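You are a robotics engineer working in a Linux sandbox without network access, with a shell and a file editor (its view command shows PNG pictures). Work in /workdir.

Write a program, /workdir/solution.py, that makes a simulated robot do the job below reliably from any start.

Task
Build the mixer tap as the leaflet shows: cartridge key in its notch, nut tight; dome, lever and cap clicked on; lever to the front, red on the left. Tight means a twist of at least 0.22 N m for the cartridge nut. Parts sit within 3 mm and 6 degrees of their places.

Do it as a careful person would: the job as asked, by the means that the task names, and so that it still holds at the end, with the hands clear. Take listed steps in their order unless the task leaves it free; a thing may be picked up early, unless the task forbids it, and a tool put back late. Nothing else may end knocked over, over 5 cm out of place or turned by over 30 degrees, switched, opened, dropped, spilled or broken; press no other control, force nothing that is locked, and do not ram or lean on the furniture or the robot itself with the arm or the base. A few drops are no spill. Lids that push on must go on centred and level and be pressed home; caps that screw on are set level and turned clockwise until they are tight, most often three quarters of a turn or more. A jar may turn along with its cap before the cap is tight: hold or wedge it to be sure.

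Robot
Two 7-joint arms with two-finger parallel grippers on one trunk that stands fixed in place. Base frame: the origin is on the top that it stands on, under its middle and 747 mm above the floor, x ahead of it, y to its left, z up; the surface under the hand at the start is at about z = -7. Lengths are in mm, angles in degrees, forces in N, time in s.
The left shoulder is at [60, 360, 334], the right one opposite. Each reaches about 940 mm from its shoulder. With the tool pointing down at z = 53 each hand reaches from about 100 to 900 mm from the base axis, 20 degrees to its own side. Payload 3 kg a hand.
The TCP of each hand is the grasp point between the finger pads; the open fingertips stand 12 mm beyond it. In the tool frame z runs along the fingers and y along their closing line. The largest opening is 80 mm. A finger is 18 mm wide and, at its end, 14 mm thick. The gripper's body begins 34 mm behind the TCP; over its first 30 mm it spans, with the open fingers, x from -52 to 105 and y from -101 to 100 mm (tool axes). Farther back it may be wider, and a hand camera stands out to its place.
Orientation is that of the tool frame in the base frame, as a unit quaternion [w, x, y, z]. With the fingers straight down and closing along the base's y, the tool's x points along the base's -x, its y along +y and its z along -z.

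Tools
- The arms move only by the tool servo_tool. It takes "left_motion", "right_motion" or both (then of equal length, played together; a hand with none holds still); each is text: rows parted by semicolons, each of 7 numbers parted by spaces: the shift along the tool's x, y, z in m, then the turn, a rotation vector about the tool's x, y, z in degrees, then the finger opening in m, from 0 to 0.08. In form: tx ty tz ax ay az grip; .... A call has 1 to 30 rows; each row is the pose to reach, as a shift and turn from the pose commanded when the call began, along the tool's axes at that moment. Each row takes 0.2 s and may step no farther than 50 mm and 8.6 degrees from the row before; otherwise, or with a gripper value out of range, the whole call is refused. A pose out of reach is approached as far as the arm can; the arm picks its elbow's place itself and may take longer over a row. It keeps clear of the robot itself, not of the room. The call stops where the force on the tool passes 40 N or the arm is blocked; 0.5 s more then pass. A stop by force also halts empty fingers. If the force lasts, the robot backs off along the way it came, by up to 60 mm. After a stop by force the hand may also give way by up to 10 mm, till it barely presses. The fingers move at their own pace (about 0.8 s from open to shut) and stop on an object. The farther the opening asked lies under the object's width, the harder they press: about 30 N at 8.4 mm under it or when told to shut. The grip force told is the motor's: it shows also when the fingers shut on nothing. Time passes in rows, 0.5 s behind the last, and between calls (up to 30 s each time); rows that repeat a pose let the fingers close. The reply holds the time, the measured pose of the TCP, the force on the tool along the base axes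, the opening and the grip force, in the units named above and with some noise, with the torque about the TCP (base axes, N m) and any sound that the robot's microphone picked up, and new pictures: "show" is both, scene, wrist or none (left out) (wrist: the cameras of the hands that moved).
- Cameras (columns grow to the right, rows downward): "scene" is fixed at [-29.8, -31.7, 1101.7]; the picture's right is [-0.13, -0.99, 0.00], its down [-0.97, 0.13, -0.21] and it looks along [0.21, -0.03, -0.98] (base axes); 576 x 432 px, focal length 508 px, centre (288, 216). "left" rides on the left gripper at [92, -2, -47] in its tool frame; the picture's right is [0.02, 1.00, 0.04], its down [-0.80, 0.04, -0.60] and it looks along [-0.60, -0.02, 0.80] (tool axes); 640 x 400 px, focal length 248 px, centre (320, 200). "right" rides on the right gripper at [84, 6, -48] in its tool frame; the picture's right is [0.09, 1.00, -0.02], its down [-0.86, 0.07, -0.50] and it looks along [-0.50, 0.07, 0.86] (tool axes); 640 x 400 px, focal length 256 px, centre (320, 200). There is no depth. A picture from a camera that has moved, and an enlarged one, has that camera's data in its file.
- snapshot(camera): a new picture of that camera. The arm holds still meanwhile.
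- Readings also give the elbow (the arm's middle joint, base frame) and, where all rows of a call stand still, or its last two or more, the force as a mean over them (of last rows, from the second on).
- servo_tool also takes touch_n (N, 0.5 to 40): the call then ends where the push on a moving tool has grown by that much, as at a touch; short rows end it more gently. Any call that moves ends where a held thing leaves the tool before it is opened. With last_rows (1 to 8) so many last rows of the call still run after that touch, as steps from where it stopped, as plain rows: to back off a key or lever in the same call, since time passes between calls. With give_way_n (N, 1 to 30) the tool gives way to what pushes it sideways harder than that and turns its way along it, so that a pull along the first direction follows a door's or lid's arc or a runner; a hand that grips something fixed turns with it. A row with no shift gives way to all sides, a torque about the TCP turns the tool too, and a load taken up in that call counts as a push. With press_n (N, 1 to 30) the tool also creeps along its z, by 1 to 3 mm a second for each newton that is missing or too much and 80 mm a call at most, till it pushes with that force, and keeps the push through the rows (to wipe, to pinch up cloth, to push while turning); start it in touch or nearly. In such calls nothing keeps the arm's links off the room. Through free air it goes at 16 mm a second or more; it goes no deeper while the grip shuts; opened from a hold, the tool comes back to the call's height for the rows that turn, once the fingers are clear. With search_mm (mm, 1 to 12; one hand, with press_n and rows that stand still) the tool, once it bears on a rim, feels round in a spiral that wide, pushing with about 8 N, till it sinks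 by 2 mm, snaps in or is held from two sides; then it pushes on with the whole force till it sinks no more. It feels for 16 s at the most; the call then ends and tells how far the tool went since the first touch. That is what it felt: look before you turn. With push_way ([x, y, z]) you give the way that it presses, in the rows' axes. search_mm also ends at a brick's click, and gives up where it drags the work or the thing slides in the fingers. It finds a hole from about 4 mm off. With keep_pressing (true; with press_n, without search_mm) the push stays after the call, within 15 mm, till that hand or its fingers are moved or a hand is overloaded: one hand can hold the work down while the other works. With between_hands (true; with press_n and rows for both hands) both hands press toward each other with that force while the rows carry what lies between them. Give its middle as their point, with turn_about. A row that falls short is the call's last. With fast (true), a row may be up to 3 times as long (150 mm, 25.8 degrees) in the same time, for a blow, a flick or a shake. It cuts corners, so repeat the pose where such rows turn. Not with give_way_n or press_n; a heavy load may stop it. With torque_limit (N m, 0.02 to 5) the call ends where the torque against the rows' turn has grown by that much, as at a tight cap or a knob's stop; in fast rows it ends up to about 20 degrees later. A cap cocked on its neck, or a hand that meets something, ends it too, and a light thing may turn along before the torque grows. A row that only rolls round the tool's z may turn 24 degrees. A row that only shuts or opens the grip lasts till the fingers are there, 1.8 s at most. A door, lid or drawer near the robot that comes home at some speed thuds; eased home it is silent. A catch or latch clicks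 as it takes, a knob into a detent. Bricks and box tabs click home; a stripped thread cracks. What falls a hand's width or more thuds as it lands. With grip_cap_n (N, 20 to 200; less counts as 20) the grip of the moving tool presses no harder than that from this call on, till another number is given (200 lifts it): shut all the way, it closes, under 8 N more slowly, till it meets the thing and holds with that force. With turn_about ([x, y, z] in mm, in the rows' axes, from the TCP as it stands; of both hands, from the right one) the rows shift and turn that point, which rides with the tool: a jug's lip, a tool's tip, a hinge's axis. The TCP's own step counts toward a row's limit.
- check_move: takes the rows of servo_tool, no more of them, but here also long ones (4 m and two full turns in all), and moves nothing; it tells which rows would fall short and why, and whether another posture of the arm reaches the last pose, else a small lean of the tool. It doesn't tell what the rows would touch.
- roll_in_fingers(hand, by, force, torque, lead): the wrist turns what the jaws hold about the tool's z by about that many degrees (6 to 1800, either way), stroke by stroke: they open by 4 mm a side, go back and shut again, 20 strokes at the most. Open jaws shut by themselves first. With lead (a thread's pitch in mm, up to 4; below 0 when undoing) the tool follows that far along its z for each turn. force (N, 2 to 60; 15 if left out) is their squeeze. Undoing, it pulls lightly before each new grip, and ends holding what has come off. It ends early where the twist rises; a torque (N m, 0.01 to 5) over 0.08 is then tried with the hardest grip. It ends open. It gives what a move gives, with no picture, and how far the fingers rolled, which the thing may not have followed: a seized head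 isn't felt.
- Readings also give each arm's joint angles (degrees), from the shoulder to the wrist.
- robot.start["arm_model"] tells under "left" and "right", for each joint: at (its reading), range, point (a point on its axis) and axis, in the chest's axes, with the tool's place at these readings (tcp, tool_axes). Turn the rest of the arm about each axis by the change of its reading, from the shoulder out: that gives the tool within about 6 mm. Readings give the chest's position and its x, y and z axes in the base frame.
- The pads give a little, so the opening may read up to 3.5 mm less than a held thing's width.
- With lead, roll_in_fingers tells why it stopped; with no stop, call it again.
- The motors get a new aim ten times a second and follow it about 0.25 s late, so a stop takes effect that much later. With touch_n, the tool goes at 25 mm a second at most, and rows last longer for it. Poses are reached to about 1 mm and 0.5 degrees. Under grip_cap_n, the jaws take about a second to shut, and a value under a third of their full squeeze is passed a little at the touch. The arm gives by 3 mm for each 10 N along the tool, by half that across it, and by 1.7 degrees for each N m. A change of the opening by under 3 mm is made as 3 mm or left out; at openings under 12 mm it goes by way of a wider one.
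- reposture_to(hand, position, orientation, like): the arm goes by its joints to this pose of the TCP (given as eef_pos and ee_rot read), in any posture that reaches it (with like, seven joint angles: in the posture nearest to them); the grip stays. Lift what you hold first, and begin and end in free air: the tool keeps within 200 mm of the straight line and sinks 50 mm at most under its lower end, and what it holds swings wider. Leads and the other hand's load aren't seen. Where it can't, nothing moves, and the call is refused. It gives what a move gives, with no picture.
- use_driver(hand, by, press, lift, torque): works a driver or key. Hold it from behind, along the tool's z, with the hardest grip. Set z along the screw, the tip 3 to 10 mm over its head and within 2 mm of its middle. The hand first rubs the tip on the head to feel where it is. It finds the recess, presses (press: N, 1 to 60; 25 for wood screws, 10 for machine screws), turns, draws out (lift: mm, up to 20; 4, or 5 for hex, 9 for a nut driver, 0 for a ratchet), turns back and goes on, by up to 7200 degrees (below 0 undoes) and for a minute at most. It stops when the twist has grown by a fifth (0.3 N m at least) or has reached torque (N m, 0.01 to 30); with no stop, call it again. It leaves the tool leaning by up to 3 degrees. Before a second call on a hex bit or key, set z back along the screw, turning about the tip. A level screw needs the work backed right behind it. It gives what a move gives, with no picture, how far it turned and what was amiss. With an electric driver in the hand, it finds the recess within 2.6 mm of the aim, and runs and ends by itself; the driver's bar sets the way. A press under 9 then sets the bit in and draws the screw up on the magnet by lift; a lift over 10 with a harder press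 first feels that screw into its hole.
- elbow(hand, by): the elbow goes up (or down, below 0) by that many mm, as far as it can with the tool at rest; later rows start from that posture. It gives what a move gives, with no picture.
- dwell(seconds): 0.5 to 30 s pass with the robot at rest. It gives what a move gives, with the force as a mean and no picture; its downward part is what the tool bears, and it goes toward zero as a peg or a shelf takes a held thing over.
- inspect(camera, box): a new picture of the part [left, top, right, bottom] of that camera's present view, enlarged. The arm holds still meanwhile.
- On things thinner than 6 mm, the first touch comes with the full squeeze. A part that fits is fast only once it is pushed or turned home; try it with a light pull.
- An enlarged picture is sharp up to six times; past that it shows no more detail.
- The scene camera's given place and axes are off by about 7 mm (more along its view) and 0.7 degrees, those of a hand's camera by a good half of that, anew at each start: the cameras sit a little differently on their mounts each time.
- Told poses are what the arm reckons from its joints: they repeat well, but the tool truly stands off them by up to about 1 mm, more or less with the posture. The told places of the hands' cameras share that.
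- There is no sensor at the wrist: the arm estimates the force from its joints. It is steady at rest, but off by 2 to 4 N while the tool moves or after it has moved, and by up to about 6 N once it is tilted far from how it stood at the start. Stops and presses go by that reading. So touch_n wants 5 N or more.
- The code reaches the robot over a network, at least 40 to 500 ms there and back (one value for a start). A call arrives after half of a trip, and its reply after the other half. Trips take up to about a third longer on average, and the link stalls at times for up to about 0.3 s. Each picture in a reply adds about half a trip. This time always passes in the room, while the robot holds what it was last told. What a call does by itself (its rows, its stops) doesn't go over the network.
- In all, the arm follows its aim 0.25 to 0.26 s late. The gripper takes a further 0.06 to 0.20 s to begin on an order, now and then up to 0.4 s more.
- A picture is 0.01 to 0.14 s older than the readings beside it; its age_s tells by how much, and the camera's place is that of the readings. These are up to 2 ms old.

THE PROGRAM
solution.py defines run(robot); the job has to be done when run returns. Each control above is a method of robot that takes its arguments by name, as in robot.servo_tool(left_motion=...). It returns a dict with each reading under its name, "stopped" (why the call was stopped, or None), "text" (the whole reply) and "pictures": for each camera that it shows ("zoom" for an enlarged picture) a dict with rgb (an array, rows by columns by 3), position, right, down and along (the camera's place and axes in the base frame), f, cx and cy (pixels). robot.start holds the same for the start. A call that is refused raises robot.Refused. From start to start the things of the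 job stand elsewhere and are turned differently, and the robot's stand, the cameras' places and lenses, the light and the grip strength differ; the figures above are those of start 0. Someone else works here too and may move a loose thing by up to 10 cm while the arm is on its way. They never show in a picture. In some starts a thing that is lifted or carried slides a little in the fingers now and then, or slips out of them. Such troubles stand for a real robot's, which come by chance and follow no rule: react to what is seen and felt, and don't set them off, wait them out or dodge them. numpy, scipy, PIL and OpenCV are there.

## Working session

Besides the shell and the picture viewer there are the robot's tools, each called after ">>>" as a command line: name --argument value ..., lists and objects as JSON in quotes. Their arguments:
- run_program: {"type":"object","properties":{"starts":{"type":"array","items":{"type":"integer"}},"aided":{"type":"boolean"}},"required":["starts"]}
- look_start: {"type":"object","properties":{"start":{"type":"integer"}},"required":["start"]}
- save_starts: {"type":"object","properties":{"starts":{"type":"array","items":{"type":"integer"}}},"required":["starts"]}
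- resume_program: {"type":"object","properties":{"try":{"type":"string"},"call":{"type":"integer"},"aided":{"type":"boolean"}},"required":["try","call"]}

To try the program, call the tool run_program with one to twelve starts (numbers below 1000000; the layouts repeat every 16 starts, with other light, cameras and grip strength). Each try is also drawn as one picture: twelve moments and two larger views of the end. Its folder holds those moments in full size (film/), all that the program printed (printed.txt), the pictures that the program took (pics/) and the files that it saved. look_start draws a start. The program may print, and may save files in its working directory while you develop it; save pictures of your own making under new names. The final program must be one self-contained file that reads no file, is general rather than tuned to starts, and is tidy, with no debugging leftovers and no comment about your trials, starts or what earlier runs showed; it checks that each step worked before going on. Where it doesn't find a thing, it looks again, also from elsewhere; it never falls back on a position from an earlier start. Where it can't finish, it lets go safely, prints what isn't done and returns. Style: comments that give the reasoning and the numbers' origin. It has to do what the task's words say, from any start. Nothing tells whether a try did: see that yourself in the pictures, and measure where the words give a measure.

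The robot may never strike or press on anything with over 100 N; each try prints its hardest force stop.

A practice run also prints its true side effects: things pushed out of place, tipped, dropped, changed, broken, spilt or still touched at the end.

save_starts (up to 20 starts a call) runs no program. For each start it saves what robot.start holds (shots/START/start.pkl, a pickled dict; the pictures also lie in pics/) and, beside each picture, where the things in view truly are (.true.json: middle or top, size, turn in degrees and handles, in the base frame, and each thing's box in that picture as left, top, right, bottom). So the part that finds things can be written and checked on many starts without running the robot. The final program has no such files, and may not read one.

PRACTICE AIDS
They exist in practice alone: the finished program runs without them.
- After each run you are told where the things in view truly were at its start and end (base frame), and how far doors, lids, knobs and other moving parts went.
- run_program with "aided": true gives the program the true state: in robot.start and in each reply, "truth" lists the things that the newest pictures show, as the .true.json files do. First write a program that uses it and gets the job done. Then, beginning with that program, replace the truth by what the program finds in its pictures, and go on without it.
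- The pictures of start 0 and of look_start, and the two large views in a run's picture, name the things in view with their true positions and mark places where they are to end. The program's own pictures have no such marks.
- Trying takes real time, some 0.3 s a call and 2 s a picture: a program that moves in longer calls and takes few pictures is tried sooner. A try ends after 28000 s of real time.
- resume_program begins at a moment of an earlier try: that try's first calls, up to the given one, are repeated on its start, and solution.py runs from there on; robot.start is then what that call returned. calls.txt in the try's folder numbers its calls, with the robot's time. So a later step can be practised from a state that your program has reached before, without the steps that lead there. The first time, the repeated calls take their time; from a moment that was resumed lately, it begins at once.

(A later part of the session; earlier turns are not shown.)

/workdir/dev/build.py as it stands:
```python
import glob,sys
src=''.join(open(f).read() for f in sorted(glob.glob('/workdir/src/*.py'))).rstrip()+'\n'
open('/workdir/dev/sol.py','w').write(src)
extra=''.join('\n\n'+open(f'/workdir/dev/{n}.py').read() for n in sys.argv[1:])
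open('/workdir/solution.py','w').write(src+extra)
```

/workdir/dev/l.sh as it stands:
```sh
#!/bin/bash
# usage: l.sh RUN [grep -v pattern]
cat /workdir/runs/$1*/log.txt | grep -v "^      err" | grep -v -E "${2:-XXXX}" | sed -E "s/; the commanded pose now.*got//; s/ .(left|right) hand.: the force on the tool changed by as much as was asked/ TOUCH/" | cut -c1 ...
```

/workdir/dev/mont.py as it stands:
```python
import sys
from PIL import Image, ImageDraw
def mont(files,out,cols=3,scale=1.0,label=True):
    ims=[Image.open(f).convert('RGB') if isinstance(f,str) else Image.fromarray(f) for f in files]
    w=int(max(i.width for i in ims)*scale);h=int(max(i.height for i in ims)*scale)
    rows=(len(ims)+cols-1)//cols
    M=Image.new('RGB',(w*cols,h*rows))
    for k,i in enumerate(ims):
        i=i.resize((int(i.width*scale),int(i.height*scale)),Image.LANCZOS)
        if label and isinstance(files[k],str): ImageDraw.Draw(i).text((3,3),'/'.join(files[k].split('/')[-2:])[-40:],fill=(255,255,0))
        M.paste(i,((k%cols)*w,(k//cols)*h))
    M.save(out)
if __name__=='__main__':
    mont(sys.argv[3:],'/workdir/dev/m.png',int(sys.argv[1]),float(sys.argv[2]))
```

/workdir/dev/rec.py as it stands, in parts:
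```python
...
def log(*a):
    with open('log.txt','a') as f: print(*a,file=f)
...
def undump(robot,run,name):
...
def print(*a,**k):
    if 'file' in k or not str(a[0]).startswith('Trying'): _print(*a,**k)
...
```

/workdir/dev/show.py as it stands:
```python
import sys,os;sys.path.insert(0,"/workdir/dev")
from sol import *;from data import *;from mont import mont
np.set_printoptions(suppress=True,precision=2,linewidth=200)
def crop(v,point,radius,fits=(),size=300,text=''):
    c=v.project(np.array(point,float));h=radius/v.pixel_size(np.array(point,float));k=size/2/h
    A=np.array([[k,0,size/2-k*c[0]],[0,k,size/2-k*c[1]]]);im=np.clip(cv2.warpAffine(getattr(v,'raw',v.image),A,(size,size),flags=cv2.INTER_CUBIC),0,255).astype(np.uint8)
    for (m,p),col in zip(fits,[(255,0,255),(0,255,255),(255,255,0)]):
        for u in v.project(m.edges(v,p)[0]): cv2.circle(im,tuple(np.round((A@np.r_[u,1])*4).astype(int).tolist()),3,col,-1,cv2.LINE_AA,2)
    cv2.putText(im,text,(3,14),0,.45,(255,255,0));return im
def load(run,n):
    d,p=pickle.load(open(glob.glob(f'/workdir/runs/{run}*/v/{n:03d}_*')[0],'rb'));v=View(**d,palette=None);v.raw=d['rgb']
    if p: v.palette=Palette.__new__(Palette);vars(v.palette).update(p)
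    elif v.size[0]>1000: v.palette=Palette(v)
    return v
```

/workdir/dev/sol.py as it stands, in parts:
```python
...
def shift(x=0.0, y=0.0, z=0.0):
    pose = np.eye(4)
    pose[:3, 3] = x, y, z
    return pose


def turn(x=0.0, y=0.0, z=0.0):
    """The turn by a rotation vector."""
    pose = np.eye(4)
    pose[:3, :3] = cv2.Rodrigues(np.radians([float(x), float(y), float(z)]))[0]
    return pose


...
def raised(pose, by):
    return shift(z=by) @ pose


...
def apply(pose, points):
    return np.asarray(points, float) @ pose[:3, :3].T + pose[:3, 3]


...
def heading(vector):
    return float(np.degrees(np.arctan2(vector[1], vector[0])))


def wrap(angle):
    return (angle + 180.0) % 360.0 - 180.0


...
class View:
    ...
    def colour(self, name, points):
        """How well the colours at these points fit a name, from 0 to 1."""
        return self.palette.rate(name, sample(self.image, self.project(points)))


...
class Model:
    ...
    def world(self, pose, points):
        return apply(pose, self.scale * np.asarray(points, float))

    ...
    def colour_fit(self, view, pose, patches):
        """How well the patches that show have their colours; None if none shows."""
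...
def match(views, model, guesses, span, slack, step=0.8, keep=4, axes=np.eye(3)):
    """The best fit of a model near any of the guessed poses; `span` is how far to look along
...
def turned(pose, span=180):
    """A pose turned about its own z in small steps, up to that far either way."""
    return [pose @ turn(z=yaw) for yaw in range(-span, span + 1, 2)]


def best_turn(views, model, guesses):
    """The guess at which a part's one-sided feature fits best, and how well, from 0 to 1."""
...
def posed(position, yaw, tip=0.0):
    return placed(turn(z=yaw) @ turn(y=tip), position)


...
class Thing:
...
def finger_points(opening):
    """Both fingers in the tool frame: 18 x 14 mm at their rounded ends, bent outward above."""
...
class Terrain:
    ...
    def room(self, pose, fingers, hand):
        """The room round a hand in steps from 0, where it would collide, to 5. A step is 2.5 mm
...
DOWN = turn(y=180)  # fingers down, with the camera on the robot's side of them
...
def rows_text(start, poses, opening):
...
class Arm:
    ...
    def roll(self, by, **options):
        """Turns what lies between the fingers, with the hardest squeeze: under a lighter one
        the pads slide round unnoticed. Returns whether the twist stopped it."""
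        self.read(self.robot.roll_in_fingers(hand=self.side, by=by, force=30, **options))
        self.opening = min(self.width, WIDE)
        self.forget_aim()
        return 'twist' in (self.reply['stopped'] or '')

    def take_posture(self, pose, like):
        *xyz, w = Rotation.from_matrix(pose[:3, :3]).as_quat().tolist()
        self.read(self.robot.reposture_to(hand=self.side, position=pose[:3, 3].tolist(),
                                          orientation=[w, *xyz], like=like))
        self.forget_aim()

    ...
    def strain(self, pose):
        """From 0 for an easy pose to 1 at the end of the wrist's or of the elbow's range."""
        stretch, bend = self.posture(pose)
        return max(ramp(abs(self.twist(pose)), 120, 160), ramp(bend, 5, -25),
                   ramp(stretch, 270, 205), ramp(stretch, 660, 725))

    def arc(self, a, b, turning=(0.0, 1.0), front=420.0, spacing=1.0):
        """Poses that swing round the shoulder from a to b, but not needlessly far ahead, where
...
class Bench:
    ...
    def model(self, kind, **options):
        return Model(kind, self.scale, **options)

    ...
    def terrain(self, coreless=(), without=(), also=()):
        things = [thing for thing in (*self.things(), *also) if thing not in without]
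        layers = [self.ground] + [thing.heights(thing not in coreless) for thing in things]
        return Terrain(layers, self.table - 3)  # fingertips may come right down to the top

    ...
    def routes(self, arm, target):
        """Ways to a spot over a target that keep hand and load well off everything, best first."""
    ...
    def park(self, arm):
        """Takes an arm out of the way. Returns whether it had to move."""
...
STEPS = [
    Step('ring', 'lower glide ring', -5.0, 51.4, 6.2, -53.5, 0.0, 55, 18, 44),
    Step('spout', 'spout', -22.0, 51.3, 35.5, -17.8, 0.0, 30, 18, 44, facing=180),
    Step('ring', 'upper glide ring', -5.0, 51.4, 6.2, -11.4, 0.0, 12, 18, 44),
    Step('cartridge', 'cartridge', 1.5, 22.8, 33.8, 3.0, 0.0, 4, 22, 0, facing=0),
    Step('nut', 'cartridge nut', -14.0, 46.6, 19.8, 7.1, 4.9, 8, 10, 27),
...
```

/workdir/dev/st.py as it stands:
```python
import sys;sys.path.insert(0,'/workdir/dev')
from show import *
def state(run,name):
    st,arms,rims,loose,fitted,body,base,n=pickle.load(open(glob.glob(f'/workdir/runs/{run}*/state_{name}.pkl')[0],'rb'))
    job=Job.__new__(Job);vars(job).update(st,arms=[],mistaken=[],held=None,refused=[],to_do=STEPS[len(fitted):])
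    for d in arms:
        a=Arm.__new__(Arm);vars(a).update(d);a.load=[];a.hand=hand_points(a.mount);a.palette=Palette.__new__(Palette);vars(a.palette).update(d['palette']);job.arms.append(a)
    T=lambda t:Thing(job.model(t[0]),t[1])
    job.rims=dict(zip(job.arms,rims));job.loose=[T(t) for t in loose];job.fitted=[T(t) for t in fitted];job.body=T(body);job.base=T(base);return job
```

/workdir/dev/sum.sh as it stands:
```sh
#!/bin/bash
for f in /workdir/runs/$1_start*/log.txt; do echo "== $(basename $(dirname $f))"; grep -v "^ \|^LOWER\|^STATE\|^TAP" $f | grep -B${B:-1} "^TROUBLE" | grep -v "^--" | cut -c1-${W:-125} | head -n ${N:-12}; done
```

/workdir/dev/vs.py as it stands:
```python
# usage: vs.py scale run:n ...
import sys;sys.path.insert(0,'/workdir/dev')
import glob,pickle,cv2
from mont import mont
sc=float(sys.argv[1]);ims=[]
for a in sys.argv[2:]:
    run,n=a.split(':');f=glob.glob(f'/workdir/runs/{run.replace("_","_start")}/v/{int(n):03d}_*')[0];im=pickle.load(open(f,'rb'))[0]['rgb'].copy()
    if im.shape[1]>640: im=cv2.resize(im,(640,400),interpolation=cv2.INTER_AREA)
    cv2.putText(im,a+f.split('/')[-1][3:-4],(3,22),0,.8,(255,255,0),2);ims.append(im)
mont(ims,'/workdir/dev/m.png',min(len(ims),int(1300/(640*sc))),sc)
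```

>>> run_program --starts '[2,8,13,14,11,103,112,113]'

```text
start 2: the program ran to its end; ended at 862 s after 449 calls; force stops 1, the hardest at 40 N; side effects: none; picture: runs/036_start2/film.png
truly, at the start (base frame, mm): glide ring middle [144.0, 197.0, 12.0], turned 117.0 degrees; swivel spout middle [380.0, 102.0, 14.0], turned 28.0 degrees; glide ring middle [168.0, 128.0, 12.0], turned 119.0 degrees; mixer cartridge middle [198.0, -442.0, 22.0], turned 63.0 degrees; heat stop ring middle [190.0, 58.0, 13.0], turned 44.0 degrees; cartridge nut middle [269.0, -197.0, 0.0], turned -160.0 degrees; dome cover middle [443.0, -161.0, 5.0], turned 159.0 degrees; mixer lever middle [387.0, -352.0, 8.0], turned 52.0 degrees; red and blue index cap middle [278.0, -61.0, -2.0], turned 20.0 degrees; leaflet middle [624.0, 17.0, 124.0], turned -83.0 degrees; tap grease carton middle [661.0, 508.0, 11.0], turned -129.0 degrees
truly, at the end (base frame, mm): glide ring middle [335.0, -50.0, 71.0], turned 88.0 degrees; swivel spout middle [283.0, -52.0, 61.0], turned -87.0 degrees; glide ring middle [335.0, -50.0, 30.0], turned 92.0 degrees; mixer cartridge middle [336.0, -49.0, 85.0], turned -86.0 degrees; heat stop ring middle [334.0, -49.0, 95.0], turned 62.0 degrees; cartridge nut middle [335.0, -50.0, 82.0], turned -103.0 degrees; dome cover middle [335.0, -50.0, 87.0], turned 173.0 degrees; mixer lever middle [303.0, -51.0, 118.0], turned -88.0 degrees; red and blue index cap middle [334.0, -50.0, 129.0], turned -88.0 degrees
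The tap is built.

start 8: the program ran to its end; ended at 802 s after 364 calls; force stops 0; side effects: none; picture: runs/036_start8/film.png
truly, at the start (base frame, mm): glide ring middle [277.0, 305.0, 11.0], turned -110.0 degrees; swivel spout middle [415.0, 115.0, 13.0], turned 163.0 degrees; glide ring middle [265.0, 234.0, 11.0], turned 87.0 degrees; mixer cartridge middle [351.0, -321.0, 21.0], turned 169.0 degrees; heat stop ring middle [252.0, 166.0, 12.0], turned -78.0 degrees; cartridge nut middle [309.0, -192.0, -1.0], turned 68.0 degrees; dome cover middle [164.0, -43.0, 4.0], turned -72.0 degrees; mixer lever middle [174.0, 42.0, 6.0], turned -83.0 degrees; red and blue index cap middle [365.0, -264.0, -4.0], turned -53.0 degrees; leaflet middle [602.0, 80.0, 123.0], turned -79.0 degrees; tap grease carton middle [623.0, 437.0, 11.0], turned -86.0 degrees; tap parts board middle [313.0, 226.0, 6.0], turned -100.0 degrees; pipe clips carton middle [663.0, -443.0, 25.0], turned -107.0 degrees
truly, at the end (base frame, mm): glide ring middle [330.0, -40.0, 70.0], turned -133.0 degrees; swivel spout middle [279.0, -46.0, 61.0], turned -83.0 degrees; glide ring middle [330.0, -40.0, 30.0], turned 64.0 degrees; mixer cartridge middle [332.0, -40.0, 85.0], turned -85.0 degrees; heat stop ring middle [331.0, -39.0, 95.0], turned -103.0 degrees; cartridge nut middle [330.0, -40.0, 82.0], turned 146.0 degrees; dome cover middle [330.0, -40.0, 87.0], turned -89.0 degrees; mixer lever middle [299.0, -43.0, 118.0], turned -84.0 degrees; red and blue index cap middle [331.0, -40.0, 130.0], turned -83.0 degrees
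The tap is built.

start 13: the program ran to its end; ended at 909 s after 460 calls; force stops 0; side effects: none; picture: runs/036_start13/film.png
truly, at the start (base frame, mm): glide ring middle [247.0, 386.0, 14.0], turned 84.0 degrees; swivel spout middle [339.0, 334.0, 31.0], turned 178.0 degrees; glide ring middle [258.0, 313.0, 14.0], turned 103.0 degrees; mixer cartridge middle [352.0, -22.0, 24.0], turned 125.0 degrees; heat stop ring middle [268.0, 242.0, 15.0], turned -178.0 degrees; cartridge nut middle [243.0, 80.0, 2.0], turned -33.0 degrees; dome cover middle [269.0, -45.0, 7.0], turned 103.0 degrees; mixer lever middle [341.0, -252.0, 9.0], turned -129.0 degrees; red and blue index cap middle [180.0, -130.0, -1.0], turned -117.0 degrees; leaflet middle [533.0, 120.0, 126.0], turned -100.0 degrees; tap grease carton middle [652.0, 616.0, 14.0], turned -74.0 degrees; tap parts board middle [302.0, 320.0, 9.0], turned -82.0 degrees
truly, at the end (base frame, mm): glide ring middle [323.0, 95.0, 73.0], turned 60.0 degrees; swivel spout middle [271.0, 97.0, 64.0], turned -92.0 degrees; glide ring middle [323.0, 95.0, 32.0], turned 92.0 degrees; mixer cartridge middle [325.0, 95.0, 87.0], turned -92.0 degrees; heat stop ring middle [324.0, 96.0, 97.0], turned -179.0 degrees; cartridge nut middle [323.0, 95.0, 85.0], turned 11.0 degrees; dome cover middle [323.0, 95.0, 90.0], turned 108.0 degrees; mixer lever middle [292.0, 97.0, 121.0], turned -93.0 degrees; red and blue index cap middle [323.0, 95.0, 132.0], turned -91.0 degrees
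The tap is built.

start 14: the program ran to its end; ended at 812 s after 469 calls; force stops 0; side effects: none; picture: runs/036_start14/film.png
truly, at the start (base frame, mm): glide ring middle [247.0, 326.0, 18.0], turned 119.0 degrees; swivel spout middle [405.0, 203.0, 22.0], turned 19.0 degrees; glide ring middle [253.0, 259.0, 19.0], turned -88.0 degrees; mixer cartridge middle [157.0, -159.0, 30.0], turned -28.0 degrees; heat stop ring middle [255.0, 196.0, 20.0], turned 0.0 degrees; cartridge nut middle [244.0, 40.0, 7.0], turned 9.0 degrees; dome cover middle [366.0, -323.0, 11.0], turned 79.0 degrees; mixer lever middle [441.0, -130.0, 14.0], turned 152.0 degrees; red and blue index cap middle [281.0, -281.0, 4.0], turned -91.0 degrees; leaflet middle [615.0, 7.0, 130.0], turned -77.0 degrees; tap parts board middle [295.0, 261.0, 14.0], turned -88.0 degrees; pipe clips carton middle [703.0, -409.0, 34.0], turned -21.0 degrees; tap grease carton middle [628.0, 506.0, 17.0], turned -79.0 degrees
truly, at the end (base frame, mm): glide ring middle [365.0, 8.0, 80.0], turned 126.0 degrees; swivel spout middle [312.0, 3.0, 70.0], turned -85.0 degrees; glide ring middle [365.0, 7.0, 38.0], turned -113.0 degrees; mixer cartridge middle [367.0, 7.0, 95.0], turned -82.0 degrees; heat stop ring middle [365.0, 7.0, 105.0], turned -24.0 degrees; cartridge nut middle [365.0, 8.0, 92.0], turned 124.0 degrees; dome cover middle [365.0, 8.0, 97.0], turned 89.0 degrees; mixer lever middle [332.0, 4.0, 129.0], turned -84.0 degrees; red and blue index cap middle [365.0, 7.0, 141.0], turned -85.0 degrees
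The tap is built.

start 11: the program ran to its end; ended at 1026 s after 1293 calls; force stops 0; side effects: none; picture: runs/036_start11/film.png
truly, at the start (base frame, mm): glide ring middle [284.0, 422.0, 15.0], turned -95.0 degrees; swivel spout middle [382.0, 299.0, 25.0], turned 163.0 degrees; glide ring middle [274.0, 352.0, 15.0], turned 83.0 degrees; mixer cartridge middle [264.0, -110.0, 25.0], turned 28.0 degrees; heat stop ring middle [266.0, 283.0, 16.0], turned -97.0 degrees; cartridge nut middle [20.0, -99.0, 3.0], turned 50.0 degrees; dome cover middle [428.0, 69.0, 7.0], turned -72.0 degrees; mixer lever middle [196.0, -216.0, 10.0], turned -43.0 degrees; red and blue index cap middle [212.0, 150.0, 0.0], turned -177.0 degrees; leaflet middle [583.0, 60.0, 126.0], turned -101.0 degrees; tap parts board middle [319.0, 346.0, 10.0], turned -97.0 degrees
truly, at the end (base frame, mm): glide ring middle [306.0, 63.0, 76.0], turned -142.0 degrees; swivel spout middle [255.0, 74.0, 65.0], turned -102.0 degrees; glide ring middle [307.0, 62.0, 34.0], turned 67.0 degrees; mixer cartridge middle [308.0, 63.0, 91.0], turned -102.0 degrees; heat stop ring middle [266.0, 283.0, 16.0], turned -97.0 degrees; cartridge nut middle [-72.0, -105.0, 3.0], turned 48.0 degrees; dome cover middle [428.0, 69.0, 7.0], turned -72.0 degrees; mixer lever middle [196.0, -216.0, 10.0], turned -43.0 degrees; red and blue index cap middle [450.0, -278.0, 0.0], turned 135.0 degrees
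Giving up: the cartridge nut is not where it was seen
Not done: cartridge nut, heat stop ring, dome, lever, red and blue cap

start 103: the program ran to its end; ended at 752 s after 411 calls; force stops 0; side effects: none; picture: runs/036_start103/film.png
truly, at the start (base frame, mm): glide ring middle [257.0, 355.0, 16.0], turned -76.0 degrees; swivel spout middle [442.0, 228.0, 18.0], turned -23.0 degrees; glide ring middle [273.0, 284.0, 16.0], turned -84.0 degrees; mixer cartridge middle [116.0, 13.0, 26.0], turned -77.0 degrees; heat stop ring middle [292.0, 216.0, 17.0], turned -76.0 degrees; cartridge nut middle [428.0, -11.0, 3.0], turned 63.0 degrees; dome cover middle [370.0, -434.0, 8.0], turned -116.0 degrees; mixer lever middle [187.0, -68.0, 11.0], turned 165.0 degrees; red and blue index cap middle [222.0, -253.0, 1.0], turned -120.0 degrees; leaflet middle [622.0, -27.0, 127.0], turned -89.0 degrees; tap parts board middle [320.0, 297.0, 11.0], turned -76.0 degrees; pipe clips carton middle [702.0, -518.0, 29.0], turned -88.0 degrees
truly, at the end (base frame, mm): glide ring middle [339.0, 26.0, 76.0], turned -92.0 degrees; swivel spout middle [285.0, 26.0, 67.0], turned -90.0 degrees; glide ring middle [339.0, 26.0, 35.0], turned -99.0 degrees; dome cover middle [339.0, 26.0, 94.0], turned -35.0 degrees; mixer lever middle [306.0, 28.0, 126.0], turned -92.0 degrees; red and blue index cap middle [339.0, 27.0, 137.0], turned -90.0 degrees
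The tap is built.

start 112: the program ran to its end; ended at 1069 s after 653 calls; force stops 0; side effects: none; picture: runs/036_start112/film.png
truly, at the start (base frame, mm): glide ring middle [143.0, 162.0, 14.0], turned 75.0 degrees; swivel spout middle [254.0, -89.0, 15.0], turned 94.0 degrees; glide ring middle [133.0, 87.0, 14.0], turned 57.0 degrees; mixer cartridge middle [397.0, -410.0, 23.0], turned 81.0 degrees; heat stop ring middle [122.0, 15.0, 15.0], turned 27.0 degrees; cartridge nut middle [88.0, -243.0, 1.0], turned 18.0 degrees; dome cover middle [400.0, -118.0, 6.0], turned -6.0 degrees; mixer lever middle [229.0, -579.0, 9.0], turned -13.0 degrees; red and blue index cap middle [223.0, -201.0, -1.0], turned 89.0 degrees; leaflet middle [543.0, -262.0, 125.0], turned -90.0 degrees; tap grease carton middle [610.0, 271.0, 12.0], turned -104.0 degrees
truly, at the end (base frame, mm): glide ring middle [283.0, -182.0, 71.0], turned 57.0 degrees; swivel spout middle [233.0, -180.0, 61.0], turned -92.0 degrees; glide ring middle [284.0, -182.0, 31.0], turned 69.0 degrees; mixer cartridge middle [285.0, -182.0, 85.0], turned -89.0 degrees; heat stop ring middle [122.0, 15.0, 15.0], turned 27.0 degrees; cartridge nut middle [88.0, -243.0, 1.0], turned 18.0 degrees; dome cover middle [400.0, -118.0, 6.0], turned -6.0 degrees; mixer lever middle [301.0, -531.0, 9.0], turned 1.0 degrees; red and blue index cap middle [371.0, 39.0, -1.0], turned 90.0 degrees
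Giving up: no hand gets at the cartridge nut
Not done: cartridge nut, heat stop ring, dome, lever, red and blue cap

start 113: the program ran to its end; ended at 1116 s after 539 calls; force stops 8, the hardest at 112 N; side effects: none; picture: runs/036_start113/film.png
truly, at the start (base frame, mm): glide ring middle [209.0, 197.0, 17.0], turned 118.0 degrees; swivel spout middle [233.0, -141.0, 19.0], turned 42.0 degrees; glide ring middle [257.0, 147.0, 17.0], turned 146.0 degrees; mixer cartridge middle [477.0, -407.0, 27.0], turned -20.0 degrees; heat stop ring middle [308.0, 96.0, 18.0], turned 13.0 degrees; cartridge nut middle [381.0, -442.0, 5.0], turned -75.0 degrees; dome cover middle [440.0, -151.0, 10.0], turned -160.0 degrees; mixer lever middle [475.0, -337.0, 13.0], turned -122.0 degrees; red and blue index cap middle [291.0, -222.0, 3.0], turned 74.0 degrees; leaflet middle [642.0, -59.0, 129.0], turned -77.0 degrees; tap grease carton middle [553.0, 464.0, 16.0], turned -68.0 degrees
truly, at the end (base frame, mm): glide ring middle [351.0, -121.0, 76.0], turned 90.0 degrees; swivel spout middle [301.0, -133.0, 66.0], turned -76.0 degrees; glide ring middle [351.0, -121.0, 35.0], turned 117.0 degrees; mixer cartridge middle [352.0, -120.0, 90.0], turned -81.0 degrees; heat stop ring middle [351.0, -120.0, 100.0], turned -2.0 degrees; dome cover middle [350.0, -121.0, 92.0], turned -150.0 degrees; mixer lever middle [320.0, -128.0, 123.0], turned -76.0 degrees; red and blue index cap middle [350.0, -120.0, 134.0], turned -77.0 degrees
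The tap is built.
```

```bash
cd /workdir; N=22 dev/sum.sh 036; grep -v "  err" runs/036_start113/log.txt | grep -B3 "stopped in.*40\|overload\|blocked\|passed" | cut -c1-260 | head -50
```

```text
== 036_start103
PLAN left 0 [222.2 -252.9 13.0|y-15.1 l0.0] rel [0.0 0.0 4.6|y-75.2 l0.0] 
TROUBLE the red and blue cap is not between the fingers
== 036_start11
REFUSED cartridge nut 5
TROUBLE the left hand was held up (out of reach)
LOCATE nut v33 [22.4 -93.1 17.1|y-0.0 l0.0] -> [22.4 -93.1 17.1|y-0.0 l0.0] 0.06 LOST
TROUBLE the cartridge nut is not where it was seen
LOCATE nut v36 [-71.4 -99.1 18.6|y-0.0 l0.0] -> [-71.4 -105.0 12.0|y-0.0 l0.2] 0.84 True
TROUBLE no hand gets at the cartridge nut
LOCATE nut v39 [-70.4 -98.9 18.3|y0.0 l0.0] -> [-71.4 -104.8 12.1|y0.0 l0.2] 0.86 True
TROUBLE no hand gets at the cartridge nut
LOCATE nut v42 [287.3 415.0 30.8|y0.0 l0.0] -> [287.3 415.0 30.8|y0.0 l0.0] 0.27 LOST
TROUBLE the cartridge nut is not where it was seen
LOCATE nut v45 [-70.3 -98.5 18.4|y-0.0 l0.0] -> [-71.8 -105.8 11.7|y-0.0 l0.2] 0.85 True
TROUBLE no hand gets at the cartridge nut
LOCATE nut v48 [-67.6 -99.0 21.1|y-0.0 l0.0] -> [-71.9 -105.7 11.4|y-0.0 l0.2] 0.82 True
TROUBLE no hand gets at the cartridge nut
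LOCATE nut v51 [288.1 414.0 38.3|y-0.0 l0.0] -> [288.1 414.0 38.3|y-0.0 l0.0] 0.25 LOST
TROUBLE the cartridge nut is not where it was seen
== 036_start112
PLAN right 126 [235.7 -547.9 12.2|y-76.6 l20.4] rel [0.0 0.0 -6.9|y27.7 l20.0] ASIDE
TROUBLE the right hand was held up (stopped in row 11 (right hand): the held thing left the tool)
GAUGE cartridge v34 [ 0.5 -0.8  0.5] l0.4 y-0.2 0.85
TROUBLE no hand gets at the cartridge nut
TROUBLE no hand gets at the cartridge nut
TROUBLE no hand gets at the cartridge nut
TROUBLE no hand gets at the cartridge nut
TROUBLE no hand gets at the cartridge nut
TROUBLE no hand gets at the cartridge nut
TROUBLE no hand gets at the cartridge nut
TROUBLE no hand gets at the cartridge nut
== 036_start113
PLAN left 1 [289.6 -222.7 14.7|y13.4 l0.1] rel [0.0 0.0 4.9|y118.9 l0.0] 
TROUBLE the fingers met something on their way to the red and blue cap
JIGGLE cartridge 2.0 H 11.9 [ 0.03 -0.83]
TROUBLE the cartridge does not go on
LOCATE nut v39 [380.3 -442.3 15.9|y0.0 l0.0] -> [380.3 -442.3 15.9|y0.0 l0.0] 0.01 LOST
TROUBLE the cartridge nut is not where it was seen
== 036_start13
LOCATE nut v18 [242.7 79.7 11.0|y0.0 l0.0] -> [242.7 79.7 11.0|y0.0 l0.0] 0.2 LOST
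TROUBLE the cartridge nut is not where it was seen
== 036_start14
== 036_start2
LOCATE dome v38 [444.3 -161.6 18.7|y-9.9 l0.0] -> [444.3 -161.6 18.7|y-9.9 l0.0] 0.72 LOST
TROUBLE the dome is not where it was seen
== 036_start8
 #244 s r 23 {'touch_n': 30} [351.3,-120.8,113.6] w20.7 F[0,-1,0] T[0.0,0.16,0.42] q[56,-1,-17,160,-2,20,4] stopped in row 17 (right hand): the force on the tool changed by as much as was asked; the commanded pose now lies on the row's line, as far along as th
JIGGLE cartridge 0.8 H 12.4 [ 0.13 -0.03]
 #245 s r 25  [351.4,-121.0,113.3] w20.7 F[-2,-2,9] T[0.06,0.04,0.08] q[56,-1,-16,161,-2,20,5] 
 #246 s r 14 {'touch_n': 30} [351.3,-121.2,113.3] w20.7 F[-1,1,1] T[-0.08,0.01,0.18] q[56,-1,-16,161,-2,20,5] stops so far: 1, the hardest at 59 N | stopped in row 9 (right hand): the force on the tool passed its limit at 59 N (the readings are from after the 
--
 #371 check_move r 3   every row is in reach
 #372 s r 5  [350.9,-121.4,151.0] w53.4 F[1,-1,0] T[0.06,0.13,0.18] q[99,-17,-66,159,-31,32,50] stops so far: 1, the hardest at 59 N
 #373 s r 11 {'touch_n': 10} [351.0,-121.0,99.1] w53.4 F[0,0,0] T[0.22,-0.06,0.24] q[145,-7,-111,160,-21,19,43] stops so far: 1, the hardest at 59 N
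 #374 roll_in_fingers r 1 {'hand': 'right', 'by': 600, 'force': 30, 'lead': 1.5, 'torque': 0.4} [350.9,-121.2,99.3] w43.7 F[0,-2,4] T[0.31,0.14,0.17] q[153,-5,-117,160,-13,18,96] stops so far: 2, the hardest at 84 N | stopped: the force on the tool passed its 
 #375 roll_in_fingers r 1 {'hand': 'right', 'by': 600, 'force': 30, 'lead': 1.5, 'torque': 0.4} [351.1,-120.6,108.2] w65.9 F[-1,-1,1] T[0.02,0.11,0.16] q[128,-13,-96,159,-31,24,-13] stops so far: 2, the hardest at 84 N | fingers rolled: 600.0 | strokes: 5
 #376 roll_in_fingers r 1 {'hand': 'right', 'by': 600, 'force': 30, 'lead': 1.5, 'torque': 0.4} [354.6,-123.1,108.8] w20.7 F[2,0,-1] T[0.14,-0.16,0.29] q[134,-2,-96,160,-3,20,69] stops so far: 3, the hardest at 96 N | stopped: the force on the tool passed its 
 #377 roll_in_fingers r 1 {'hand': 'right', 'by': 600, 'force': 30, 'lead': 1.5, 'torque': 0.4} [353.5,-124.2,108.4] w20.7 F[-3,-2,2] T[0.2,0.01,0.39] q[133,-1,-95,160,-2,20,94] stops so far: 4, the hardest at 112 N | stopped: the force on the tool passed its 
 #378 roll_in_fingers r 1 {'hand': 'right', 'by': 600, 'force': 30, 'lead': 1.5, 'torque': 0.4} [353.4,-124.1,108.5] w20.7 F[-5,-4,6] T[0.04,-0.22,0.18] q[133,-2,-96,160,-4,21,95] stops so far: 5, the hardest at 112 N | stopped: the force on the tool passed it
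 #379 roll_in_fingers r 1 {'hand': 'right', 'by': 600, 'force': 30, 'lead': 1.5, 'torque': 0.4} [353.2,-124.1,108.6] w20.7 F[-3,-1,5] T[-0.03,0.07,0.12] q[133,-1,-95,160,-3,20,94] stops so far: 6, the hardest at 112 N | stopped: the force on the tool passed it
--
 #425 s r 3 {'touch_n': 8} [351.0,-121.0,141.8] w30.0 F[-1,-1,0] T[0.12,-0.11,0.34] q[99,-13,-64,160,-27,29,-134] stops so far: 6, the hardest at 112 N
 #426 s r 22 {'touch_n': 10} [351.6,-120.6,109.2] w30.0 F[0,-2,5] T[0.15,-0.01,0.28] q[118,0,-78,160,-2,20,-151] stops so far: 6, the hardest at 112 N | stopped in row 22 (right hand): the force on the tool changed by as much as was asked; the commanded pose n
LOWER stop True [ 0.7  0.3 -4.3] H 14.8 
 #427 s r 6 {'touch_n': 18} [351.7,-120.1,108.9] w30.0 F[-2,0,4] T[0.1,-0.21,0.26] q[119,1,-79,160,0,21,-152] stops so far: 7, the hardest at 112 N | stopped in row 3 (right hand): the force on the tool passed its limit at 58 N (the readings are from after the
--
 #483 check_move r 3   every row is in reach
 #484 s r 5  [350.4,-121.1,164.7] w14.8 F[-1,1,-3] T[0.1,-0.14,0.15] q[89,-17,-54,159,-26,34,-137] stops so far: 7, the hardest at 112 N
 #485 s r 4 {'touch_n': 8} [350.7,-120.7,150.4] w14.8 F[-1,0,2] T[0.21,-0.22,0.26] q[91,-14,-56,160,-23,30,-139] stops so far: 7, the hardest at 112 N
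 #486 s r 15 {'touch_n': 32.0} [351.2,-120.6,145.5] w14.8 F[-2,-2,3] T[0.15,-0.08,0.25] q[92,-12,-57,160,-21,29,-140] heard: snap | stops so far: 8, the hardest at 112 N | stopped in row 10 (right hand): the force on the tool passed its limit at 40 N (the read
```

```bash
cd /workdir
for s in 11 112; do grep "fall short" runs/036_start$s/log.txt | sed 's/.*check_move \(.\).*(row [0-9]*: \([^;]*\);.*/\1 \2/' | sort | uniq -c | sort -rn | head -8; done; W=130 dev/l.sh 036_start112 "^ #|   view|FIND|  err|LOWER|^PRESS|HOLD" | sed -n '1,/^STATE 1/p'; W=130 dev/l.sh 036_start113 "^ #|   view|FIND|  err|^PRESS" | sed -n '1,2p;/^STATE 3/,/^STATE 4/p'; python3 dev/vs.py 0.5 036_13:18 036_2:38 036_11:36 036_11:34
```

```text
    409 l the arm would meet the other arm
    389 l the arm would meet the robot's body
     28 r the arm would meet the robot's body
     12 r the arm would meet the other arm
    172 l the arm would meet the other arm
     28 l the arm would meet the robot's body
      2 r the arm would meet the other arm
      2 l the arm is stretched
TAP 0.937 [ 283.21 -181.74   84.23  283.61 -181.81   84.23  283.27 -181.46   84.23] [283.4 -181.7 84.2|y1.0 l0.0] back -1.6 0.76
TAP 0.937 [ 282.73 -182.18   83.88  282.88 -182.32   83.88  282.67 -182.34   83.88] [282.8 -182.3 83.9|y0.5 l0.0] back -1.6 0.89
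STATE 0 call 59
LOCATE ring v15 [132.5 87.4 15.9|y0.0 l0.0] -> [132.4 86.2 17.5|y-0.0 l0.2] 0.97 True
PLAN right 25 [132.4 86.2 26.5|y13.4 l20.2] rel [0.0 0.0 9.0|y13.4 l20.0] 
GAUGE ring v17 [ 0.3 -0.1 -0.2] l0.5 y0.0 0.75
STATE r call 88
LOCATE lever v18 [235.5 -546.1 21.7|y-104.3 l0.0] -> [235.8 -547.9 19.1|y-104.3 l0.8] 0.69 True
PLAN right 126 [235.7 -547.9 12.2|y-76.6 l20.4] rel [0.0 0.0 -6.9|y27.7 l20.0] ASIDE
TROUBLE the right hand was held up (stopped in row 11 (right hand): the held thing left the tool)
SETDOWN lever [449.7 80.3 14.1|y0.1 l0.3]
REFUSED red and blue cap 2
LOCATE cap v21 [223.8 -201.0 5.8|y-92.2 l0.0] -> [222.7 -200.9 5.8|y-91.3 l0.2] 0.88 True
PLAN left 109 [217.2 -200.7 11.9|y-1.6 l9.8] rel [-0.0 -5.5 6.0|y89.6 l10.0] 
SETDOWN cap [370.1 39.3 5.4|y-90.0 l0.3]
STATE 1 call 172
TAP 0.952 [ 350.4  -122.     89.32  350.44 -121.79   89.32  350.55 -121.68   89.32] [350.4 -121.8 89.3|y13.2 l0.0] back 13.4 0.84
TAP 0.952 [ 350.69 -121.01   89.16  350.6  -121.19   89.16  350.87 -121.35   89.16] [350.7 -121.2 89.2|y12.3 l0.0] back 13.4 0.83
STATE 3 call 196
LOCATE cartridge v29 [476.6 -408.7 31.0|y65.0 l0.0] -> [476.7 -408.4 29.8|y19.1 l0.1] 0.91 True
PLAN right 52 [476.7 -408.4 43.3|y43.4 l0.1] rel [0.0 0.0 13.4|y24.3 l0.0] 
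HOLD cartridge v30 [ 0.4 -0.1 -0.3] [-0.1 -0.  -0. ] 0.89 w 20.7
LOWER cartridge True [ 0.2  0.3 -1.9] H 27.6 
JIGGLE cartridge 0.8 H 12.3 [0.46 0.26]
JIGGLE cartridge 1.4 H 12.4 [ 0.26 -0.24]
JIGGLE cartridge 2.0 H 13.1 [ 0.26 -0.24]
LOWER cartridge False [0.1 0.1 9.5] H 12.9 
HOLD cartridge v31 [ 0.  -0.  -0.1] [-0.1  0.1  0. ] 0.89 w 20.7
LOWER cartridge True [ 0.3  0.3 -2.9] H 26.6 
JIGGLE cartridge 0.8 H 12.4 [0.23 0.03]
JIGGLE cartridge 1.4 H 11.6 [0.23 0.13]
JIGGLE cartridge 2.0 H 11.5 [ 0.03 -0.47]
LOWER cartridge False [ 0.8 -0.1  8. ] H 11.4 
HOLD cartridge v32 [ 0.4 -0.  -0.9] [-0.3 -0.1  0. ] 0.87 w 20.7
LOWER cartridge True [ 0.5  0.1 -4.3] H 25.0 
JIGGLE cartridge 0.8 H 12.4 [ 0.13 -0.03]
JIGGLE cartridge 1.4 H 12.1 [ 0.13 -0.43]
JIGGLE cartridge 2.0 H 11.9 [ 0.03 -0.83]
LOWER cartridge False [-0.2 -0.9  8.4] H 11.8 
TROUBLE the cartridge does not go on
HOLD cartridge v33 [ 0.3 -0.1 -0.3] [-0.2 -0.3 -0. ] 0.93 w 20.7
SETDOWN cartridge [490.0 241.0 29.7|y-0.0 l0.1]
LOCATE cartridge v36 [491.0 239.4 29.6|y32.9 l0.0] -> [490.1 240.4 30.0|y51.2 l0.1] 0.84 True
PLAN left 0 [490.0 240.4 43.4|y-61.6 l0.1] rel [0.0 0.0 13.4|y-112.9 l0.0] 
HOLD cartridge v37 [ 0.8  0.3 -0.3] [ 0.1 -0.1 -0. ] 0.86 w 20.7
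LOWER cartridge True [ 0.2  0.5 -4.9] H 24.6 
LOWER cartridge True [0.3 0.4 0.8] H 4.0 
GAUGE cartridge v38 [0.4 0.1 0.6] l0.8 y-0.5 0.88
STATE 4 call 310
```

View /workdir/dev/m.png

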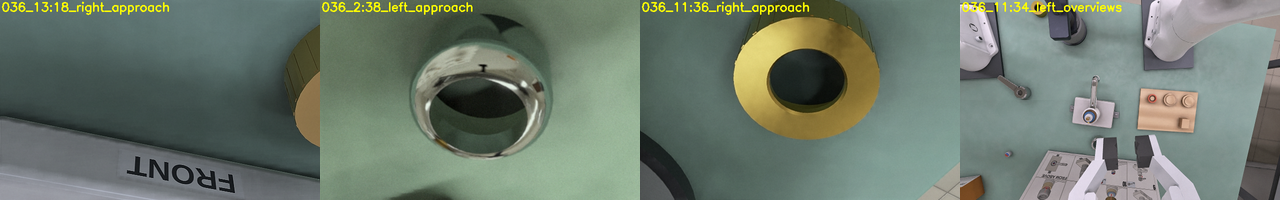

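```bash
cd /workdir && cat > dev/t_key.py <<'E'
from st import *
import re
res={}
for f in sorted(glob.glob('/workdir/runs/%s/log.txt'%sys.argv[1])):
    run=f.split('/')[3];R=run+'/../'+run
    for l in open(f):
        if l.startswith('STATE'): j=state(R,l.split()[1])
        if l.startswith(('LOCATE cartridge','LOCATE cap','LOCATE lever','LOCATE spout')) and 'LOST' not in l:
            kind,n=l.split()[1],int(l.split()[2][1:]);a,b=[[float(x) for x in re.findall(r'-?[\d.]+',g)] for g in re.findall(r'\[(.*?)\]',l)]
            v=load(R,n);m=j.model(kind);p=posed(b[:3],b[3],b[4]*(kind=='spout'))
            ms=np.array([best_turn([v],m,[q])[1] for q in turned(p)]);k=ms.argmax();d=abs((np.arange(181)-k+90)%180-90)
            res.setdefault(kind,[]).append('%.2f/%.2f@%.0f'%(ms.max(),ms[d>12].max(),abs(wrap(b[3]-heading(v.eye-p[:3,3])))))
for k in res: print(k,*res[k])
j=state('036_start2/../036_start2',6);v=load('036_start2/../036_start2',38);m=j.model('dome');p,s=match([v],m,[shift(444.3,-161.6,18.7)],(5,5,5),(5,5,5,3,3,0));print(p[:3,3],s,j.table+m.height,m.colour_fit(v,p,m.shape.colours[:1]),v.colour('other',m.world(p,m.shape.colours[0][1])).round(1))
E
python3 dev/build.py; dev/py dev/t_key.py '03[46]_start*'
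cat > dev/x1.py <<'E'
def run(robot):
    job=undump(robot,'036_start112',4)
    for a in job.arms: job.park(a)
    st=STEPS[4];fingers=finger_points(55)
    for pos in ((88,-243),(-72,-105)):
      th=Thing(job.model('nut'),shift(*pos,job.table+job.model('nut').height));job.loose=[t for t in job.loose if t.kind!='nut'];T=job.terrain()
      for arm in job.arms:
        arm.opening=55;log('MAP',pos,arm.side,'yaw 0..345')
        for tilt in range(-60,81,10):
            tilted=DOWN@turn(y=tilt);h=job.scale*st.tips-apply(tilted,fingers)[:,2].min();line='';mine=''
            for yaw in range(0,360,15):
                p=th.pose@shift(z=h)@turn(z=yaw)@tilted;room=T.room(p,fingers,arm.hand);s=max(arm.strain(raised(p,z)) for z in (0,55,110))
                mine+='x' if room==0 else 's' if s>=1 else str(room)
                if room==0: line+=' ';continue
                route=job.routes(arm,raised(p,60))[0];rows=[*route[:-1:len(route)//24+1],route[-1],raised(p,60),p]
                try: t=robot.check_move(**{arm.side+'_motion':rows_text(arm.aim,rows,55)})['text']
                except robot.Refused: t='fall short R'
                c='+' if 'fall short' not in t else 'a' if 'other arm' in t else 'b' if 'body' in t else 'j' if 'joint' in t else 'o'
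                if c!='+' and 'R'!=t[-1] and int(re.search(r'row (\d+)',t).group(1))<len(rows)-1: c=c.upper()
                line+=c
            log('MAP %4d |%s| |%s|'%(tilt,line,mine))
E
python3 dev/build.py rec x1 guard; grep "^STATE 4" runs/036_start112/log.txt
```

```text
cap 0.75/0.50@76 0.75/0.51@77 0.91/0.65@88 0.92/0.65@85 0.96/0.71@77 0.93/0.66@76 0.68/0.56@91 0.94/0.68@93 0.93/0.67@93 0.69/0.69@179 0.94/0.72@21 0.91/0.67@114 0.92/0.67@114 0.95/0.68@101 0.96/0.70@90 0.92/0.64@76 0.94/0.66@87 0.94/0.69@62 0.91/0.66@136 0.96/0.69@107 0.90/0.63@92 0.90/0.63@97 0.97/0.76@21 0.95/0.68@90 0.95/0.69@86
lever 0.97/0.10@52 0.93/0.15@14 1.00/0.71@5 0.97/0.68@171 0.99/0.68@171 0.99/0.52@19 0.56/0.14@157 0.99/0.30@7 0.99/0.79@41 0.99/0.73@22 0.99/0.19@10 0.98/0.11@35 0.99/0.55@160 0.97/0.57@174 0.94/0.60@170 0.96/0.42@155 0.56/0.04@157 0.94/0.58@145
spout 0.92/0.55@179 0.95/0.37@4 0.97/0.44@178 0.97/0.42@178 0.97/0.22@3 0.98/0.38@49 0.92/0.25@0 1.00/0.28@3 0.97/0.41@177 0.97/0.41@180 0.61/0.50@177 0.55/0.19@179 0.92/0.46@178 0.69/0.48@177 0.72/0.12@178 0.65/0.63@102 0.71/0.50@161 0.71/0.51@179
cartridge 0.80/0.21@21 0.85/0.21@34 0.80/0.18@72 0.78/0.19@82 0.82/0.31@88 0.79/0.21@30 0.78/0.18@41 0.80/0.18@18 0.80/0.19@97 0.93/0.93@163 0.79/0.15@31 0.80/0.20@43 0.22/0.22@150 0.88/0.22@67 0.80/0.21@66 0.78/0.20@36 0.85/0.22@7 0.86/0.22@22 0.82/0.34@90
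[ 442.81 -161.19   18.11] 0.7047412973483682 18.717576071008878 0.28906482458114624 [0.  0.1 0.4 0.  1.  0.  0.  0.  0.  0.  0.2 0.  0.  0.  0.1 0.4]
STATE 4 call 305
```

>>> resume_program --try "036_start112" --call 305

```text
start 112: the program ran to its end; ended at 706 s after 52 calls; force stops 0; side effects: none; picture: runs/037_start112/film.png
truly, at the start (base frame, mm): glide ring middle [143.0, 162.0, 14.0], turned 75.0 degrees; swivel spout middle [254.0, -89.0, 15.0], turned 94.0 degrees; glide ring middle [133.0, 87.0, 14.0], turned 57.0 degrees; mixer cartridge middle [397.0, -410.0, 23.0], turned 81.0 degrees; heat stop ring middle [122.0, 15.0, 15.0], turned 27.0 degrees; cartridge nut middle [88.0, -243.0, 1.0], turned 18.0 degrees; dome cover middle [400.0, -118.0, 6.0], turned -6.0 degrees; mixer lever middle [229.0, -579.0, 9.0], turned -13.0 degrees; red and blue index cap middle [223.0, -201.0, -1.0], turned 89.0 degrees; leaflet middle [543.0, -262.0, 125.0], turned -90.0 degrees; tap grease carton middle [610.0, 271.0, 12.0], turned -104.0 degrees
truly, at the end (base frame, mm): glide ring middle [283.0, -182.0, 71.0], turned 57.0 degrees; swivel spout middle [233.0, -180.0, 61.0], turned -92.0 degrees; glide ring middle [284.0, -182.0, 31.0], turned 69.0 degrees; mixer cartridge middle [285.0, -182.0, 85.0], turned -89.0 degrees; heat stop ring middle [122.0, 15.0, 15.0], turned 27.0 degrees; cartridge nut middle [88.0, -243.0, 1.0], turned 18.0 degrees; dome cover middle [400.0, -118.0, 6.0], turned -6.0 degrees; mixer lever middle [301.0, -531.0, 9.0], turned 1.0 degrees; red and blue index cap middle [371.0, 39.0, -1.0], turned 90.0 degrees
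```

```bash
cd /workdir && grep -h "^MAP" runs/037*/log.txt | cut -c5-
```

```text
(88, -243) left yaw 0..345
 -60 |                        | |xxxxxxxxxxxxxxxxxxxxxxxx|
 -50 |                        | |xxxxxxxxxxxxxxxxxxxxxxxx|
 -40 |                        | |xxxxxxxxxxxxxxxxxxxxxxxx|
 -30 |                        | |xxxxxxxxxxxxxxxxxxxxxxxx|
 -20 |                  A     | |xxxxxxxxxxxxxxxxxx1xxxxx|
 -10 |                  A     | |xxxxxxxxxxxxxxxxxx1xxxxx|
   0 |                        | |xxxxxxxxxxxxxxxxxxxxxxxx|
  10 |                        | |xxxxxxxxxxxxxxxxxxxxxxxx|
  20 |                        | |xxxxxxxxxxxxxxxxxxxxxxxx|
  30 |                        | |xxxxxxxxxxxxxxxxxxxxxxxx|
  40 |                        | |xxxxxxxxxxxxxxxxxxxxxxxx|
  50 |                        | |xxxxxxxxxxxxxxxxxxxxxxxx|
  60 |                        | |xxxxxxxxxxxxxxxxxxxxxxxx|
  70 |                        | |xxxxxxxxxxxxxxxxxxxxxxxx|
  80 |                        | |xxxxxxxxxxxxxxxxxxxxxxxx|
(88, -243) right yaw 0..345
 -60 |                        | |xxxxxxxxxxxxxxxxxxxxxxxx|
 -50 |                        | |xxxxxxxxxxxxxxxxxxxxxxxx|
 -40 |                        | |xxxxxxxxxxxxxxxxxxxxxxxx|
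 -30 |                        | |xxxxxxxxxxxxxxxxxxxxxxxx|
 -20 |                  b     | |xxxxxxxxxxxxxxxxxxsxxxxx|
 -10 |                  b     | |xxxxxxxxxxxxxxxxxxsxxxxx|
   0 |                        | |xxxxxxxxxxxxxxxxxxxxxxxx|
  10 |                        | |xxxxxxxxxxxxxxxxxxxxxxxx|
  20 |                        | |xxxxxxxxxxxxxxxxxxxxxxxx|
  30 |                        | |xxxxxxxxxxxxxxxxxxxxxxxx|
  40 |                        | |xxxxxxxxxxxxxxxxxxxxxxxx|
  50 |                        | |xxxxxxxxxxxxxxxxxxxxxxxx|
  60 |                        | |xxxxxxxxxxxxxxxxxxxxxxxx|
  70 |                        | |xxxxxxxxxxxxxxxxxxxxxxxx|
  80 |                        | |xxxxxxxxxxxxxxxxxxxxxxxx|
(-72, -105) left yaw 0..345
 -60 |                        | |xxxxxxxxxxxxxxxxxxxxxxxx|
 -50 |                        | |xxxxxxxxxxxxxxxxxxxxxxxx|
 -40 |                        | |xxxxxxxxxxxxxxxxxxxxxxxx|
 -30 |   AA   A               | |xxx11xxx1xxxxxxxxxxxxxxx|
 -20 |    AAAAB               | |xxxx45531xxxxxxxxxxxxxxx|
 -10 |    ABBB                | |xxxx3552xxxxxxxxxxxxxxxx|
   0 |    BBBB                | |xxxx2441xxxxxxxxxxxxxxxx|
  10 |                        | |xxxxxxxxxxxxxxxxxxxxxxxx|
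  20 |                        | |xxxxxxxxxxxxxxxxxxxxxxxx|
  30 |               AA   a   | |xxxxxxxxxxxxxxx11xxx1xxx|
  40 |               A        | |xxxxxxxxxxxxxxx1xxxxxxxx|
  50 |                        | |xxxxxxxxxxxxxxxxxxxxxxxx|
  60 |                        | |xxxxxxxxxxxxxxxxxxxxxxxx|
  70 |                        | |xxxxxxxxxxxxxxxxxxxxxxxx|
  80 |                        | |xxxxxxxxxxxxxxxxxxxxxxxx|
(-72, -105) right yaw 0..345
 -60 |                        | |xxxxxxxxxxxxxxxxxxxxxxxx|
 -50 |                        | |xxxxxxxxxxxxxxxxxxxxxxxx|
 -40 |                        | |xxxxxxxxxxxxxxxxxxxxxxxx|
 -30 |   BB   J               | |xxxssxxxsxxxxxxxxxxxxxxx|
 -20 |    BJJJJ               | |xxxxsssssxxxxxxxxxxxxxxx|
 -10 |    BB+J                | |xxxxssssxxxxxxxxxxxxxxxx|
   0 |    BB++                | |xxxxssssxxxxxxxxxxxxxxxx|
  10 |                        | |xxxxxxxxxxxxxxxxxxxxxxxx|
  20 |                B       | |xxxxxxxxxxxxxxxxsxxxxxxx|
  30 |               BB   J   | |xxxxxxxxxxxxxxxssxxxsxxx|
  40 |               B        | |xxxxxxxxxxxxxxxsxxxxxxxx|
  50 |                        | |xxxxxxxxxxxxxxxxxxxxxxxx|
  60 |                        | |xxxxxxxxxxxxxxxxxxxxxxxx|
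  70 |                        | |xxxxxxxxxxxxxxxxxxxxxxxx|
  80 |                        | |xxxxxxxxxxxxxxxxxxxxxxxx|
```

```bash
cd /workdir && cat > dev/x1.py <<'E'
def run(robot):
    job=undump(robot,'036_start112',4)
    for a in job.arms: job.park(a)
    st=STEPS[4];fingers=finger_points(55);L,R=job.arms;pos=(88,-243)
    th=Thing(job.model('nut'),shift(*pos,job.table+job.model('nut').height));job.loose=[t for t in job.loose if t.kind!='nut'];T=job.terrain()
    log('MAP mounts',L.mount[:3,3],R.mount[:3,3])
    def chart(arm,tilts,yaws):
        arm.opening=55;log('MAP',arm.side,R.joints,yaws)
        for tilt in tilts:
            tilted=DOWN@turn(y=tilt);h=job.scale*st.tips-apply(tilted,fingers)[:,2].min();line=''
            for yaw in yaws:
                p=th.pose@shift(z=h)@turn(z=yaw+180*(tilt>0))@tilted
                route=arm.arc(arm.aim,raised(p,100));rows=[*route[:-1:len(route)//24+1],route[-1],raised(p,60),p]
                t=robot.check_move(**{arm.side+'_motion':rows_text(arm.aim,rows,55)})['text']
                c='+' if 'fall short' not in t else 'a' if 'other arm' in t else 'b' if 'body' in t else 'j' if 'joint' in t else 'o'
                bad=[int(x) for x in re.search(r'row ([\d, ]+)',t).group(1).split(',')] if c!='+' else []
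                line+=''.join(c if len(rows)-k in bad else '+' for k in (2,1,0))+' '
            log('MAP %4d |%s| floor %.0f'%(tilt,line,apply(p,arm.hand)[:,2].min()-job.table))
    yaws=(227,242,257,272,287)
    chart(R,(-30,-20,30,40,50,60),yaws)
    for like in (None,[-70,-35,0,136,0,75,0],[-105,-35,34,136,19,75,-18]):
        if like: R.take_posture(R.aim,like)
        chart(L,(-30,-25,-20,-10,0,30,40,50,60),yaws)
        if like: cv2.imwrite('sc%d.png'%-like[0],robot.snapshot(camera='scene')['pictures']['scene']['rgb'][...,::-1])
E
python3 dev/build.py rec x1 guard
```

```text
(no output)
```

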